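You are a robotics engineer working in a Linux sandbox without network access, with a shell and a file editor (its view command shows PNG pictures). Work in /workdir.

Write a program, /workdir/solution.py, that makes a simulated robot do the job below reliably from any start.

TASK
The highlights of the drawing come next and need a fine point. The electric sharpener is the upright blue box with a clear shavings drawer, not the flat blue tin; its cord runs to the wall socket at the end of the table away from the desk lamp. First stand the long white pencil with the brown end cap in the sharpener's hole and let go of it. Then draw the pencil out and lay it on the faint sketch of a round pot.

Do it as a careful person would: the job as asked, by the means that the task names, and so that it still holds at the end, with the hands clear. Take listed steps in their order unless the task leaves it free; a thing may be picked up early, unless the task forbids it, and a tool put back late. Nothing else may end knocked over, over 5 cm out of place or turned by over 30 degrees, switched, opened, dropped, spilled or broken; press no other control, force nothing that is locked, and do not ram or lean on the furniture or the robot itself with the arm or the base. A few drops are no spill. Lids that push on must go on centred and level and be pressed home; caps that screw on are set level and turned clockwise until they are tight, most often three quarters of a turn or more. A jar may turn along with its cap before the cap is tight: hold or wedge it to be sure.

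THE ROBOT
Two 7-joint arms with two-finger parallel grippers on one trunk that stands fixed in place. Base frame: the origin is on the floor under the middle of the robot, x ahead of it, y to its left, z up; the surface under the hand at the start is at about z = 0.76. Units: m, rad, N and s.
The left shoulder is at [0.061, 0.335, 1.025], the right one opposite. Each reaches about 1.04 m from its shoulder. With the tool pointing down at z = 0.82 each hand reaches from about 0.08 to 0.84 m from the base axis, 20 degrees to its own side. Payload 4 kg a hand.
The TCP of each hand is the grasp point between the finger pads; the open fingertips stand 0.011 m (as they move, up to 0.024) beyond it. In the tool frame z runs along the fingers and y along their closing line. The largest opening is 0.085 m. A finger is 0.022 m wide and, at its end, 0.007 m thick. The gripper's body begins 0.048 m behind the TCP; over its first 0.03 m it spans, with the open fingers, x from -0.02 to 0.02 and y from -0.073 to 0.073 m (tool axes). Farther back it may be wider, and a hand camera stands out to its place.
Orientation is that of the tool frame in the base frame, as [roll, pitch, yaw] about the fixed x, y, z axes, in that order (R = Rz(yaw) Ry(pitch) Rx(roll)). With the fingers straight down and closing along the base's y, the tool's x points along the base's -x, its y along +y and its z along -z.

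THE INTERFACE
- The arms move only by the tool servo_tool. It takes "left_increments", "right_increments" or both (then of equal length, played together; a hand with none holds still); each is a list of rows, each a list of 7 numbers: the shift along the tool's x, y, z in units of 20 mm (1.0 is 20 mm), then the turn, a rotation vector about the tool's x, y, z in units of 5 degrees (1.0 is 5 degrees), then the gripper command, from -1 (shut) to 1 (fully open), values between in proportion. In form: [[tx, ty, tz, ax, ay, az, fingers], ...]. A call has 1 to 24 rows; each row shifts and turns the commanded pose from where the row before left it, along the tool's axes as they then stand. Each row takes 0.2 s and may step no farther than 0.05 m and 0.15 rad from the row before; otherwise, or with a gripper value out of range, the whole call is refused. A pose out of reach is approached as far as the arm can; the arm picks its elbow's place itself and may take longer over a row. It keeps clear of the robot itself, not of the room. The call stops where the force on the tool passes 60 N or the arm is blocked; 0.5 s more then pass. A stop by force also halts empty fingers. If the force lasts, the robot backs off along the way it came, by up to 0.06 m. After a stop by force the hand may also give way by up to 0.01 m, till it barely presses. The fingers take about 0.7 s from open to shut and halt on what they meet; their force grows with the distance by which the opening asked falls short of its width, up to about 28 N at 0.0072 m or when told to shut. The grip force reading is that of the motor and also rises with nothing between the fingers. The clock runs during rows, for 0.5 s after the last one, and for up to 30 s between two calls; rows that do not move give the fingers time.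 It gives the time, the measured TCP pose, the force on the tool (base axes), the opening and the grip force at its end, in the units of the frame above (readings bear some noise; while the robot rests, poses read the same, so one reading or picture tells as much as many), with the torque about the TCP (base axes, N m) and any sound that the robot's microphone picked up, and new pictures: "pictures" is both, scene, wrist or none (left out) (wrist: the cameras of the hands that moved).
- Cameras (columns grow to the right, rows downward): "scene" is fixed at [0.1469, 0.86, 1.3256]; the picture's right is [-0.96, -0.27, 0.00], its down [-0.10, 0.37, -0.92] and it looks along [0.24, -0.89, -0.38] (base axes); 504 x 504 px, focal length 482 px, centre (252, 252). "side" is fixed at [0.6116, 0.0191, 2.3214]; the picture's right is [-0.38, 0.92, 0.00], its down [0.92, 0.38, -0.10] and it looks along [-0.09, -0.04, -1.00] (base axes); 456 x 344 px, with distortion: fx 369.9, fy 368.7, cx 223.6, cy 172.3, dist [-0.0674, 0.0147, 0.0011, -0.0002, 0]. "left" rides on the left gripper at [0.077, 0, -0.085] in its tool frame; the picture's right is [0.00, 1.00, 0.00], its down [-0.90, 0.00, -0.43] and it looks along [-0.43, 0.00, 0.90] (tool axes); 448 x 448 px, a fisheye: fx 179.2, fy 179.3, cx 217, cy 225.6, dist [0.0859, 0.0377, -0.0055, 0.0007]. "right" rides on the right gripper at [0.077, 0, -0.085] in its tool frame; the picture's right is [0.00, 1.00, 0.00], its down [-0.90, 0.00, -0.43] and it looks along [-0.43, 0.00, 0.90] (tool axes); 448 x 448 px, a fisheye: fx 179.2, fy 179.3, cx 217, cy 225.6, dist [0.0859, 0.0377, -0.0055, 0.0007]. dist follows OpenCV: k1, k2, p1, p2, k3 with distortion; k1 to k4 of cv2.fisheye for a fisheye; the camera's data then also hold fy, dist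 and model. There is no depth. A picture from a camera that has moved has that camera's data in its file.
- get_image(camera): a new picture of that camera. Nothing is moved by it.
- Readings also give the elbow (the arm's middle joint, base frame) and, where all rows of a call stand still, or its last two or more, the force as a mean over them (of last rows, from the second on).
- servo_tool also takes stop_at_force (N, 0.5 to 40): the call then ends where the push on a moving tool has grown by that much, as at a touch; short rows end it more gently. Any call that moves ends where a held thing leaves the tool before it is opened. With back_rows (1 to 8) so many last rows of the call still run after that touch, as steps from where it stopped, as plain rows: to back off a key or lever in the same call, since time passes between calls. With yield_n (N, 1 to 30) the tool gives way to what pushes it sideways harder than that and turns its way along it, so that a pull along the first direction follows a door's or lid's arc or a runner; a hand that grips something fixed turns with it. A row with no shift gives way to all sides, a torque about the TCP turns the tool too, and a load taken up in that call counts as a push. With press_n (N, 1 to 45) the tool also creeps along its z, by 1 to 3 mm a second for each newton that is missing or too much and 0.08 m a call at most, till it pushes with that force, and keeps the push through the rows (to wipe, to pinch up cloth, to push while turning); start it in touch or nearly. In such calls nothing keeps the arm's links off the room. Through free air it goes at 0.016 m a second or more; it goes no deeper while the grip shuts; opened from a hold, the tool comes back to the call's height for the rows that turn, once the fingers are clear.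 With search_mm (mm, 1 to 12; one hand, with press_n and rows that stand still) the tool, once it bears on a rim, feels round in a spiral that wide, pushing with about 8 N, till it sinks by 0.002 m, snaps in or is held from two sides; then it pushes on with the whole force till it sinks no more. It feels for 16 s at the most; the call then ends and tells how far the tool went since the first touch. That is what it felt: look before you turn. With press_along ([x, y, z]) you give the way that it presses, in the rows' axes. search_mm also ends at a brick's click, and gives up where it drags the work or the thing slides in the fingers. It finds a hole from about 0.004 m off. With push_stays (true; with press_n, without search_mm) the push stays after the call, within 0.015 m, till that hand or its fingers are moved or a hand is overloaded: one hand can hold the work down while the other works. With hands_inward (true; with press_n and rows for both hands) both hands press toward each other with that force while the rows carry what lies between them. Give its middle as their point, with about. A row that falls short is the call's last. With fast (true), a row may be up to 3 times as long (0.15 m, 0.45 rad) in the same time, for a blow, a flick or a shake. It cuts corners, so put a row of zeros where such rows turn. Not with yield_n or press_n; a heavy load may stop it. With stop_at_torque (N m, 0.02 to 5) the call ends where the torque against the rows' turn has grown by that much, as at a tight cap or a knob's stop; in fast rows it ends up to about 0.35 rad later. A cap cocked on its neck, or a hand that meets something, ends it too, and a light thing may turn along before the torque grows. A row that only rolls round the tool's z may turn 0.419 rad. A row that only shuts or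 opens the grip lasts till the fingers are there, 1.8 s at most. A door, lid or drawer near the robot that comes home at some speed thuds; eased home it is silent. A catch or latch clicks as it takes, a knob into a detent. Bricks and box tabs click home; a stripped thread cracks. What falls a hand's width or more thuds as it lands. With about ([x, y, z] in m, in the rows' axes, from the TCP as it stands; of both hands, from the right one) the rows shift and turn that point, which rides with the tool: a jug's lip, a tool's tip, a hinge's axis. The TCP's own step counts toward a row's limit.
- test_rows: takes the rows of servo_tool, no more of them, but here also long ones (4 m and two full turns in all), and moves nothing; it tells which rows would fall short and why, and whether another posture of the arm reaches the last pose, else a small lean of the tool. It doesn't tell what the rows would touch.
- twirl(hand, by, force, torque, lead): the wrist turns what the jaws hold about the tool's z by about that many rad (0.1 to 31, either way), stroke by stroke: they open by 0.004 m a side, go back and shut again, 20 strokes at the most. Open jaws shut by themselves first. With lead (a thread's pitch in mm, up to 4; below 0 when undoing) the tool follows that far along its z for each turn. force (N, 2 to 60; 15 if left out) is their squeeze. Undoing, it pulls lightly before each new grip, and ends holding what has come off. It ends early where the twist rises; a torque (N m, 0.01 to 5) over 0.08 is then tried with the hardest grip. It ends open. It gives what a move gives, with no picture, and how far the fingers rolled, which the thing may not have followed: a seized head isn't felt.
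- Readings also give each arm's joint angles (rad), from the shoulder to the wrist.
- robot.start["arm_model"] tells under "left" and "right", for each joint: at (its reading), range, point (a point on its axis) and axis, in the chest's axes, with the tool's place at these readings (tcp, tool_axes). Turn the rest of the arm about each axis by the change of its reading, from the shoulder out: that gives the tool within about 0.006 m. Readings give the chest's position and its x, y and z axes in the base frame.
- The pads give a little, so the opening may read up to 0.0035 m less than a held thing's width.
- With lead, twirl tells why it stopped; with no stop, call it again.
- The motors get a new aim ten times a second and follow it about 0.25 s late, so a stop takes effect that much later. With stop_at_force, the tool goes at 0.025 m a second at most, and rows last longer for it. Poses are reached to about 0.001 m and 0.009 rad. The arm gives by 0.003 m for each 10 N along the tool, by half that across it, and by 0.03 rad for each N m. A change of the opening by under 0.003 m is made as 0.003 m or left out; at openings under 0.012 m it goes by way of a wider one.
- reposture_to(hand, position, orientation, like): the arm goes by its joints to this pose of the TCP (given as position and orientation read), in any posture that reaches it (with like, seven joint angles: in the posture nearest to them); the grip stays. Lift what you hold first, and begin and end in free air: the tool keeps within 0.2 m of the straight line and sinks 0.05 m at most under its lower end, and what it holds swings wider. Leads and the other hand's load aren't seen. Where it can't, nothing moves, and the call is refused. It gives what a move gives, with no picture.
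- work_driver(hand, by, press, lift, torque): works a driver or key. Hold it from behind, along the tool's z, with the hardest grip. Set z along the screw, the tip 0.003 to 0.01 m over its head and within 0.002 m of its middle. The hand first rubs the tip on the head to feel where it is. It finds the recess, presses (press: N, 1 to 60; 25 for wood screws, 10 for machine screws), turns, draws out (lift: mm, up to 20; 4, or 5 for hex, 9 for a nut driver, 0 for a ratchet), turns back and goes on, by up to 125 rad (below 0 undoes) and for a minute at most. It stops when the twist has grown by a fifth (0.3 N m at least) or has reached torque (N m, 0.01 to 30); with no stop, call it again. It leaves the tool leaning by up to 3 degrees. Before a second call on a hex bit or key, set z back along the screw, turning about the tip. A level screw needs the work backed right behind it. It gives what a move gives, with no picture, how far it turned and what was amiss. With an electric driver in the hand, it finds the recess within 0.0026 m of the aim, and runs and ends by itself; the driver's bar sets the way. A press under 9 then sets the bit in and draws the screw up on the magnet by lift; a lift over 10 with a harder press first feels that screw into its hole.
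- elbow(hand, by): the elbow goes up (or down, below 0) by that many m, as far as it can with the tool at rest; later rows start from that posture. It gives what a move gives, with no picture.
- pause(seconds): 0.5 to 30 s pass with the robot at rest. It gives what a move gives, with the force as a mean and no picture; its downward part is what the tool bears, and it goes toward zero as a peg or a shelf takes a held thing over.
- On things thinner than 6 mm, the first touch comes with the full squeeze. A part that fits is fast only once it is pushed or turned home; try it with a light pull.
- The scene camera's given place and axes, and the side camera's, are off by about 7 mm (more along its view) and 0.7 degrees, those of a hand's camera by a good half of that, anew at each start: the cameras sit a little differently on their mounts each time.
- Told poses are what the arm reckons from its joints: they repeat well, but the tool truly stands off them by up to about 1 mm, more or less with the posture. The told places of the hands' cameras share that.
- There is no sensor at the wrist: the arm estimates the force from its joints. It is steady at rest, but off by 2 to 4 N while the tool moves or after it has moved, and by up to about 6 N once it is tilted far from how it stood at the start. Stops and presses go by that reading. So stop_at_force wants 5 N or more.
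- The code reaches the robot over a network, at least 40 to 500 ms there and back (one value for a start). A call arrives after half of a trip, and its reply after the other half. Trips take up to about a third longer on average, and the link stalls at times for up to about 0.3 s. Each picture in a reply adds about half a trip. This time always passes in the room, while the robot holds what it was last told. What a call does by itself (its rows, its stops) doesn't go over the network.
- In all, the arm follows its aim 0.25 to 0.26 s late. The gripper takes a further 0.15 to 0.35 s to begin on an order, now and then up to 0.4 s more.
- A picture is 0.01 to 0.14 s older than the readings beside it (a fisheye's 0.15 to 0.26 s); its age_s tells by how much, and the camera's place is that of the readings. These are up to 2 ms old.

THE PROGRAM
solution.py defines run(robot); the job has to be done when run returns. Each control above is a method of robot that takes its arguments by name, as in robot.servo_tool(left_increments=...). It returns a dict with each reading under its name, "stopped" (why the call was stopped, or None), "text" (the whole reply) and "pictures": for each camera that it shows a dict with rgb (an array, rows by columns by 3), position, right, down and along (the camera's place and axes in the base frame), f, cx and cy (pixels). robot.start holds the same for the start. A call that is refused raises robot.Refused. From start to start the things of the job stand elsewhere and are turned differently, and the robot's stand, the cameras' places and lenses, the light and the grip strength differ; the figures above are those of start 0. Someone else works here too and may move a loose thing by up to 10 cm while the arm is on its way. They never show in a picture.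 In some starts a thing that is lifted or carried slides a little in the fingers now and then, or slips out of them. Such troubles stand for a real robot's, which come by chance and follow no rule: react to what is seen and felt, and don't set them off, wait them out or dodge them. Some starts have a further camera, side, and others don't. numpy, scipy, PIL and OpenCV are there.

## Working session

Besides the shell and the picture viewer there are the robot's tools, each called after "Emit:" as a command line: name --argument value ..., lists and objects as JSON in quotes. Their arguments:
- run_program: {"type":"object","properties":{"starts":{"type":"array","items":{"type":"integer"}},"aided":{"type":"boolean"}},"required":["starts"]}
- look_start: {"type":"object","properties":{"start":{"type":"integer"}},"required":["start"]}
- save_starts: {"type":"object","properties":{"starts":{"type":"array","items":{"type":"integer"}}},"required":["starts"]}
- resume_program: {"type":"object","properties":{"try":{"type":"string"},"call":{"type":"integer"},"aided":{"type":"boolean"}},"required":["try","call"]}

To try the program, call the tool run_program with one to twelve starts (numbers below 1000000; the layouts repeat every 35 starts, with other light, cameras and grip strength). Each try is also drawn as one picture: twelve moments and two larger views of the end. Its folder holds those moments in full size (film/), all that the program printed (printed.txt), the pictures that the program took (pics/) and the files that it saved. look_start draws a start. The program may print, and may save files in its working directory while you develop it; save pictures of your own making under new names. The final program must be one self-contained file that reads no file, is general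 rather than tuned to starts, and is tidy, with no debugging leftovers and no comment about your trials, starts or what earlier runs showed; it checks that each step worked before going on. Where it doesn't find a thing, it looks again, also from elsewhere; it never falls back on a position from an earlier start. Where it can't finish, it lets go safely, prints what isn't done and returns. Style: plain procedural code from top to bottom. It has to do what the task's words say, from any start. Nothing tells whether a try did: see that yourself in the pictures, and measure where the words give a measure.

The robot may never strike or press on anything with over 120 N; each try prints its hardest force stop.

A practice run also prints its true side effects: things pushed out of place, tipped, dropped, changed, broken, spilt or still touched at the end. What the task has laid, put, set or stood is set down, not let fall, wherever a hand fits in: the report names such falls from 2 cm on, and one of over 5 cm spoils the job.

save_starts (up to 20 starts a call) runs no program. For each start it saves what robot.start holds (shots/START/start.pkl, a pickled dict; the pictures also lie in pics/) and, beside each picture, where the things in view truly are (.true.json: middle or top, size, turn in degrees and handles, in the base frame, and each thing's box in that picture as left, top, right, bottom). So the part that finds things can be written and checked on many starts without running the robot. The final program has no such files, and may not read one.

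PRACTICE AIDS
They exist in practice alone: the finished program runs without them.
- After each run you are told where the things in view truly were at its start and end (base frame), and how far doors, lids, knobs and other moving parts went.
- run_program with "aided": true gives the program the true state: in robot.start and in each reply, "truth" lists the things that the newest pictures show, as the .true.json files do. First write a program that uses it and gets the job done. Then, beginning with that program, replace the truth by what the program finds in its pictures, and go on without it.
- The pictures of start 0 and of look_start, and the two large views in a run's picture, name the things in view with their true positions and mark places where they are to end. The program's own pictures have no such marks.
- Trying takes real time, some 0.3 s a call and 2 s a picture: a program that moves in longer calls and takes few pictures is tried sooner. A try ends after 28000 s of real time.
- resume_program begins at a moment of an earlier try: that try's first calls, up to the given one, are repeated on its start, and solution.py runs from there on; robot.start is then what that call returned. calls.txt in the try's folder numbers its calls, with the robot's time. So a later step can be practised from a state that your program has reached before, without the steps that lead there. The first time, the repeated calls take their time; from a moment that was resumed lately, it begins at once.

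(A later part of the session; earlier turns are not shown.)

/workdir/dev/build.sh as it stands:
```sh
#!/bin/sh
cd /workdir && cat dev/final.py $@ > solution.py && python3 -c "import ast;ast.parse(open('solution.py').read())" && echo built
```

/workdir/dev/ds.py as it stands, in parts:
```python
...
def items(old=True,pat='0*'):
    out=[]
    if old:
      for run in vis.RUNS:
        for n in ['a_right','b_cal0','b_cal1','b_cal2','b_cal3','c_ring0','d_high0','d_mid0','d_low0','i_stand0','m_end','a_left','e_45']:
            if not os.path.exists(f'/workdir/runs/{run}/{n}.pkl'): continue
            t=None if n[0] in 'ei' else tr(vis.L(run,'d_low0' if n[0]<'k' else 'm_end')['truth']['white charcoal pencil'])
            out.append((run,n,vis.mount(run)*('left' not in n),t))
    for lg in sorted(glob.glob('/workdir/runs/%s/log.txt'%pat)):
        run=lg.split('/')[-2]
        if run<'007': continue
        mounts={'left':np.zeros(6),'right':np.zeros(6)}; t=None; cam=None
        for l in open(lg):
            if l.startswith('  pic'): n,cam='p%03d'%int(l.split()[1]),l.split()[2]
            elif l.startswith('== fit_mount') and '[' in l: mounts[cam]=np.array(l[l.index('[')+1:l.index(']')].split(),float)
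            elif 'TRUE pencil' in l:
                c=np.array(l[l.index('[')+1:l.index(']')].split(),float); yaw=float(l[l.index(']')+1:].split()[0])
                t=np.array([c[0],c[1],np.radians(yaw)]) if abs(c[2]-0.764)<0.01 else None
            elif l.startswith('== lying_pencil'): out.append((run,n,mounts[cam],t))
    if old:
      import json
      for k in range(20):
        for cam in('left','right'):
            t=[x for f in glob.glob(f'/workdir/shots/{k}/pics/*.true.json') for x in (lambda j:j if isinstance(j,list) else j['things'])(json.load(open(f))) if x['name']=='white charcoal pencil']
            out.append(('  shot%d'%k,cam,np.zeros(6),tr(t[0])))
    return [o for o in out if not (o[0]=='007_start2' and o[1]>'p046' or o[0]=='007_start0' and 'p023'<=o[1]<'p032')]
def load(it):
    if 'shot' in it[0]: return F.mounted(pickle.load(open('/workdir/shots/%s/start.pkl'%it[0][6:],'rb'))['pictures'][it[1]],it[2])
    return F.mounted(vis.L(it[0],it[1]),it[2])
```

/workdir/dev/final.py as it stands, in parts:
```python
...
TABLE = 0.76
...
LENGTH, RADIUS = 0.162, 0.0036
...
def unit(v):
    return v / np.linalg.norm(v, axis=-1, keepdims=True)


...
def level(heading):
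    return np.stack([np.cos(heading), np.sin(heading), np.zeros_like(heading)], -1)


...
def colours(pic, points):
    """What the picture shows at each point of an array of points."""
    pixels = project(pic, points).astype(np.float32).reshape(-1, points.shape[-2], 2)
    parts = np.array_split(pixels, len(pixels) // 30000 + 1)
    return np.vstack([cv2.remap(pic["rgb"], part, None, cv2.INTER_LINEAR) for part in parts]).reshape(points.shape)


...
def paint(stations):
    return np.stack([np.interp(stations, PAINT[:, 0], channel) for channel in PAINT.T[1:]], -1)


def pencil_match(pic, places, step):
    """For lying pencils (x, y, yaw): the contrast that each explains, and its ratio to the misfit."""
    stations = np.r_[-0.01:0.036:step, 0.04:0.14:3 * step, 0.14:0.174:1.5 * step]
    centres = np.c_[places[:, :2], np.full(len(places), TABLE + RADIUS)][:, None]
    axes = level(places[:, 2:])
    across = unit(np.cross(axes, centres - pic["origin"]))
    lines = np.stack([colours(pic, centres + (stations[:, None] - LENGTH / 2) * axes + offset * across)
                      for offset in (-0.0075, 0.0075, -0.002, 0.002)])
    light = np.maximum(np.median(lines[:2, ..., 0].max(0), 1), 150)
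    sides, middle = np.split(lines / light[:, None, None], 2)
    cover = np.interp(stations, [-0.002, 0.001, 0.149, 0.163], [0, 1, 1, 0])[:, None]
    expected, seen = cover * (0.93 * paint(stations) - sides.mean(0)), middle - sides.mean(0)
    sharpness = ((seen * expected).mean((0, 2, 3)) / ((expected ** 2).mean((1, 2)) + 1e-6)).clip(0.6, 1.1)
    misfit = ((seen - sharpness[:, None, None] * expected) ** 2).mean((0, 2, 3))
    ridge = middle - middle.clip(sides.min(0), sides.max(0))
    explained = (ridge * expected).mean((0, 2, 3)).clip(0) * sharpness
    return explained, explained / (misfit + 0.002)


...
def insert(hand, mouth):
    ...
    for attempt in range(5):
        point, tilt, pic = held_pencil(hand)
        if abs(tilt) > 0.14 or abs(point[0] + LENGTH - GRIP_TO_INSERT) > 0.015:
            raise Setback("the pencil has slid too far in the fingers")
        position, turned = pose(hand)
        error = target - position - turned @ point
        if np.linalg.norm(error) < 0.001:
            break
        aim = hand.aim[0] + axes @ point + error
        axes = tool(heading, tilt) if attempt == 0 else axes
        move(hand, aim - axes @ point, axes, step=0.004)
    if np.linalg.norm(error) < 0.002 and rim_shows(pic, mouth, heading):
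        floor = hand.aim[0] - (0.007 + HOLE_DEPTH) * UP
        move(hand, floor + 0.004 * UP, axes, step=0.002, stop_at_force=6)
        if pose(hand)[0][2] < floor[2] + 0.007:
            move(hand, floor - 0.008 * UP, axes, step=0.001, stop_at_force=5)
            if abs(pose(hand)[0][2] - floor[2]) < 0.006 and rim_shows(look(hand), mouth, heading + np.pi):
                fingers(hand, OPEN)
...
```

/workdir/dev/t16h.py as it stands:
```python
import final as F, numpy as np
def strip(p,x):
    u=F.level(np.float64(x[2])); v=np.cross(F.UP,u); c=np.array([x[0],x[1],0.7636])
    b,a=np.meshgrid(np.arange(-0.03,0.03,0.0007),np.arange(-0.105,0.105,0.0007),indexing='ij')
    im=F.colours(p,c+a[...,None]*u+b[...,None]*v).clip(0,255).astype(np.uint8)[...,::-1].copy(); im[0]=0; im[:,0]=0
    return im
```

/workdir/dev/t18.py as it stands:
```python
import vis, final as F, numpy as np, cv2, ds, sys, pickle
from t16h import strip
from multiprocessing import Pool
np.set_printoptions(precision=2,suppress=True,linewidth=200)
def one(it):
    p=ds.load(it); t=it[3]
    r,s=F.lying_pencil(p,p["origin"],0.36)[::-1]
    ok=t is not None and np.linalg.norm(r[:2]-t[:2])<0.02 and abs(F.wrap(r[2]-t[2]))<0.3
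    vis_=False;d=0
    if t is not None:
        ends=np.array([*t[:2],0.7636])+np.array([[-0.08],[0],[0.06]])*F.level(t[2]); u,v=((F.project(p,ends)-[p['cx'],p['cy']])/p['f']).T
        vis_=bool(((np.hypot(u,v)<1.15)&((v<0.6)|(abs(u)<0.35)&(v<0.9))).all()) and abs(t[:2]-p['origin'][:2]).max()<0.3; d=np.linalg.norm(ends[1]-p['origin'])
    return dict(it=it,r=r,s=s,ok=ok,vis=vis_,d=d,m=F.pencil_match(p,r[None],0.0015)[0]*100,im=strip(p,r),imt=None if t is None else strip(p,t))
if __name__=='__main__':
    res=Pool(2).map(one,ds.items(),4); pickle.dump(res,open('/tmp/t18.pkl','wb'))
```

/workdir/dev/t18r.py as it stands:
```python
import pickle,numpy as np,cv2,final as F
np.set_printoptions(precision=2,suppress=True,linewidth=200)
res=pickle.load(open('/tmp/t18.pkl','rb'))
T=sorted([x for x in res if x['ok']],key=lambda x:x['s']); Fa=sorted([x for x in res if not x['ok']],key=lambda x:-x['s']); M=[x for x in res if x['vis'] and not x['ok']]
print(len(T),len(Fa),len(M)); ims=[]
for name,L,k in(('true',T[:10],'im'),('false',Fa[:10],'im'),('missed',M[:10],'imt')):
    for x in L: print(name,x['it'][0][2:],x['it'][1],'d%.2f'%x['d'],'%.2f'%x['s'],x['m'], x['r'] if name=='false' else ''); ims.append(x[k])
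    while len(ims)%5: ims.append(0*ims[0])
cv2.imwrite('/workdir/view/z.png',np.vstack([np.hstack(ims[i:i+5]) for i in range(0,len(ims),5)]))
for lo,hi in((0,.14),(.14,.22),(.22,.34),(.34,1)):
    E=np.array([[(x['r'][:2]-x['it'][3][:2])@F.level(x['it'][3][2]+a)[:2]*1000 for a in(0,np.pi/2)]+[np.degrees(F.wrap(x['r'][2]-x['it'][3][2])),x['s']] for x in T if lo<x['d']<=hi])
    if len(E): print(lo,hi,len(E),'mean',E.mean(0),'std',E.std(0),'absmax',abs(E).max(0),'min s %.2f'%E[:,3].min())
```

View /workdir/view/z.png

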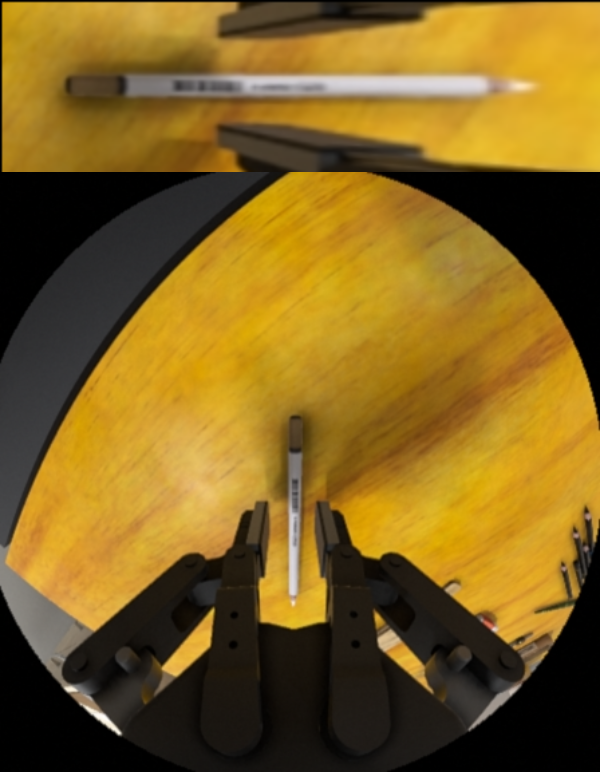

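```bash
cd /workdir/dev; python3 - <<'E'
s=open('ds.py').read()
s=s.replace("mounts[cam]=np.array(l[l.index('[')+1:l.index(']')].split(),float)","mounts[cam]=np.array(l[l.index('[')+1:l.index(']')].split(),float)")
open('ds.py','w').write(s)
E
export OMP_NUM_THREADS=1; python3 t18.py; cat > t20.py <<'E'
import pickle,numpy as np,ds,final as F
from final import *
from scipy.ndimage import uniform_filter1d
np.set_printoptions(precision=2,suppress=True,linewidth=200)
res=pickle.load(open('/tmp/t18.pkl','rb'))
def pm(pic, places, step, pw, lo, gain):
    stations = np.r_[-0.01:0.036:step, 0.04:0.14:3 * step, 0.14:0.174:1.5 * step]
    centres = np.c_[places[:, :2], np.full(len(places), TABLE + RADIUS)][:, None]
    axes = level(places[:, 2:])
    across = unit(np.cross(axes, centres - pic["origin"]))
    lines = np.stack([colours(pic, centres + (stations[:, None] - LENGTH / 2) * axes + offset * across)
                      for offset in (-0.0075, 0.0075, -0.002, 0.002)])
    ground=lines[:2, ..., :1].max(0)
    light = np.maximum(np.median(ground, 1,keepdims=True), 150)
    light=light*(ground/light).clip(lo,1.15)**pw
    sides, middle = np.split(lines / light, 2)
    cover = np.interp(stations, [-0.002, 0.001, 0.149, 0.163], [0, 1, 1, 0])[:, None]
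    expected, seen = cover * (gain * paint(stations) - sides.mean(0)), middle - sides.mean(0)
    sharpness = ((seen * expected).mean((0, 2, 3)) / ((expected ** 2).mean((1, 2)) + 1e-6)).clip(0.6, 1.1)
    misfit = ((seen - sharpness[:, None, None] * expected) ** 2).mean((0, 2, 3))
    ridge = middle - middle.clip(sides.min(0), sides.max(0))
    explained = (ridge * expected).mean((0, 2, 3)).clip(0) * sharpness
    return explained / (misfit + 0.002)
pics=[ds.load(x['it']) for x in res]
for pw,lo,gain in((0,.5,.93),(.5,.5,.93),(1,.5,.93),(1,.7,.93),(1,.8,.93),(0,.5,.87),(.5,.5,.87),(1,.7,.87),(1,.7,.82)):
    s=np.array([pm(p,x['r'][None],0.0015,pw,lo,gain)[0] for p,x in zip(pics,res)])
    ok=np.array([x['ok'] for x in res]); d=np.array([x['d'] for x in res]); paper=np.array([x['r'][0]>0.6 for x in res]); shot=np.array(['shot' in x['it'][0] for x in res])
    print(pw,lo,gain,'near',np.sort(s[ok&(d<.22)&~paper])[:4],'paper',np.sort(s[ok&paper&(d<.3)])[:3],'far',np.sort(s[ok&(d>.22)&~paper&~shot])[1:5],'false',np.sort(s[~ok])[::-1][:4])
E
python3 t20.py
```

```text
0 0.5 0.93 near [2.54 3.99 4.39 4.5 ] paper [3.12 3.77 4.08] far [2.83 3.53 4.12 4.38] false [2.15 2.1  2.08 2.03]
0.5 0.5 0.93 near [5.41 5.65 5.67 6.32] paper [3.2  4.32 4.32] far [2.76 3.14 3.6  4.36] false [2.83 1.83 1.79 1.73]
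1 0.5 0.93 near [3.77 4.42 5.26 5.47] paper [3.28 3.74 3.86] far [2.05 2.16 2.18 2.38] false [1.6  1.52 1.38 1.37]
1 0.7 0.93 near [5.26 5.69 6.47 6.6 ] paper [3.28 3.74 3.86] far [2.61 3.02 3.4  4.2 ] false [2.58 1.74 1.64 1.63]
1 0.8 0.93 near [5.62 6.41 6.6  6.79] paper [3.28 3.74 3.86] far [2.61 3.27 3.74 4.2 ] false [2.52 1.93 1.89 1.83]
0 0.5 0.87 near [2.04 2.86 3.05 3.21] paper [4.15 4.29 4.44] far [2.62 3.71 3.84 3.9 ] false [2.09 2.05 2.03 1.93]
0.5 0.5 0.87 near [3.29 3.97 4.61 5.02] paper [3.76 3.81 4.03] far [2.56 3.23 3.52 3.53] false [2.38 1.76 1.62 1.6 ]
1 0.7 0.87 near [3.2  4.1  4.4  4.69] paper [3.13 3.13 3.31] far [2.4  2.85 3.06 3.08] false [2.1  1.66 1.48 1.4 ]
1 0.7 0.82 near [2.15 2.69 2.91 3.12] paper [2.55 2.56 2.72] far [1.96 1.98 2.02 2.22] false [1.68 1.58 1.37 1.27]
```

```bash
cd /workdir/dev; python3 - <<'E'
s=open('final.py').read()
def rep(a,b,n=1):
    global s
    assert s.count(a)==n,(a,s.count(a)); s=s.replace(a,b)
rep('''    light = np.maximum(np.median(lines[:2, ..., 0].max(0), 1), 150)
    sides, middle = np.split(lines / light[:, None, None], 2)
''','''    ground = lines[:2, ..., :1].max(0)
    light = np.median(ground, 1, keepdims=True).clip(150)
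    sides, middle = np.split(lines / ground.clip(0.8 * light, 1.15 * light), 2)
''')
rep('''        aim = hand.aim[0] + axes @ point + error
''','''        aim = hand.aim[0] + axes @ point + error * (1.0 if np.linalg.norm(error) > 0.002 else 0.6)
''')
open('final.py','w').write(s)
E
export OMP_NUM_THREADS=1; python3 t18.py; python3 t18r.py | grep -v missed
```

```text
193 95 9
true 6_start10 b_cal0 d0.38 1.25 [3.84] 
true shot11 left d0.55 1.78 [1.9] 
true shot9 left d0.50 1.87 [1.97] 
true shot7 left d0.51 2.12 [2.23] 
true shot19 left d0.46 2.27 [3.18] 
true shot18 left d0.44 2.36 [1.99] 
true 6_start10 b_cal1 d0.38 2.61 [11.15] 
true 7_start2 p029 d0.41 2.69 [4.17] 
true 7_start2 p046 d0.41 2.69 [4.14] 
true shot4 left d0.55 2.87 [1.88] 
false 6_start8 c_ring0 d0.75 2.53 [4.4] [0.84 0.01 1.57]
false 6_start8 a_left d0.55 1.95 [7.21] [0.68 0.12 0.21]
false 7_start0 p015 d0.69 1.85 [9.35] [0.68 0.06 3.33]
false 7_start0 p032 d0.69 1.81 [10.02] [0.68 0.06 3.33]
false 7_start2 p044 d0.64 1.75 [3.14] [ 0.85 -0.09  1.57]
false 5_start19 b_cal3 d0.43 1.75 [3.38] [ 0.84 -0.05  4.72]
false 5_start4 b_cal3 d0.33 1.70 [3.07] [ 0.84 -0.1   4.74]
false 5_start19 b_cal1 d0.43 1.70 [5.9] [ 0.83 -0.05  4.74]
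false 6_start11 b_cal3 d0.37 1.69 [3.07] [ 0.89 -0.1   4.74]
false 6_start3 b_cal3 d0.29 1.64 [3.51] [ 0.83 -0.1   4.74]
0 0.14 1 mean [ 0.89 -0.9  -0.23  8.02] std [0. 0. 0. 0.] absmax [0.89 0.9  0.23 8.02] min s 8.02
0.14 0.22 62 mean [ 0.56  0.46 -0.05  9.43] std [1.29 0.97 0.35 1.61] absmax [ 4.17  2.56  1.05 13.07] min s 6.39
0.22 0.34 46 mean [1.07 0.63 0.17 7.58] std [2.03 1.48 0.71 1.98] absmax [ 4.26  5.03  3.02 13.33] min s 3.40
0.34 1 84 mean [-0.85 -0.59  0.23  5.48] std [4.2  3.78 1.45 1.91] absmax [19.05 12.66  9.36  9.64] min s 1.25
```

View /workdir/view/z.png

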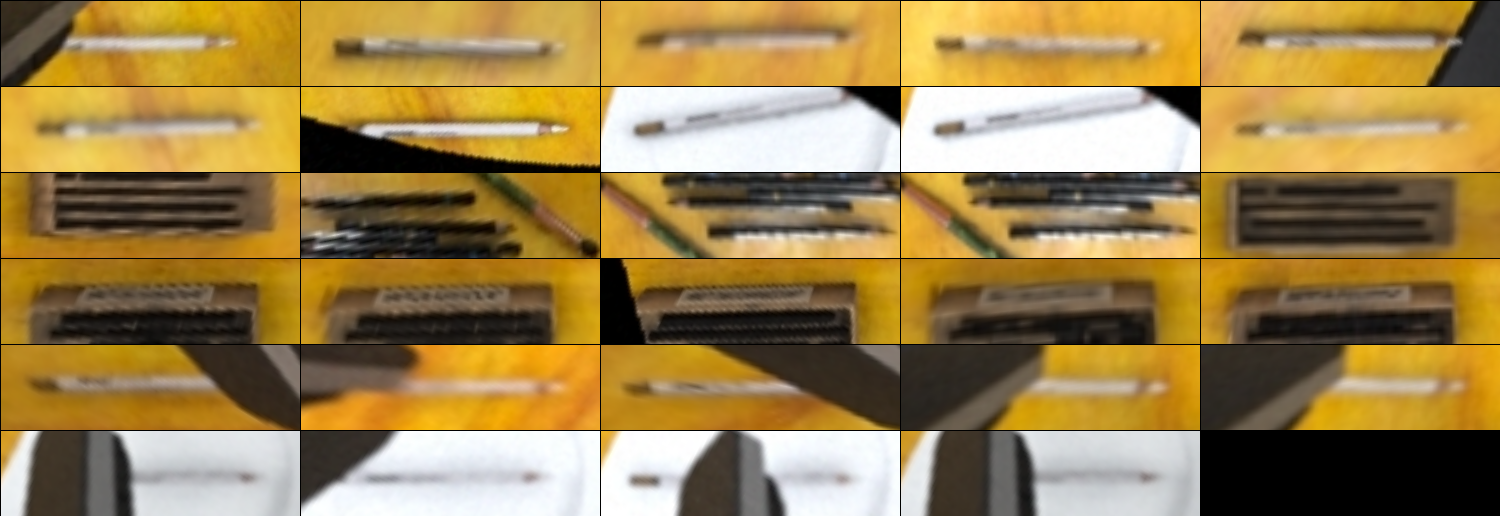

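```bash
cd /workdir/dev; ./build.sh dev/dbg.py; cp final.py final_v2.py
```

```text
built
```

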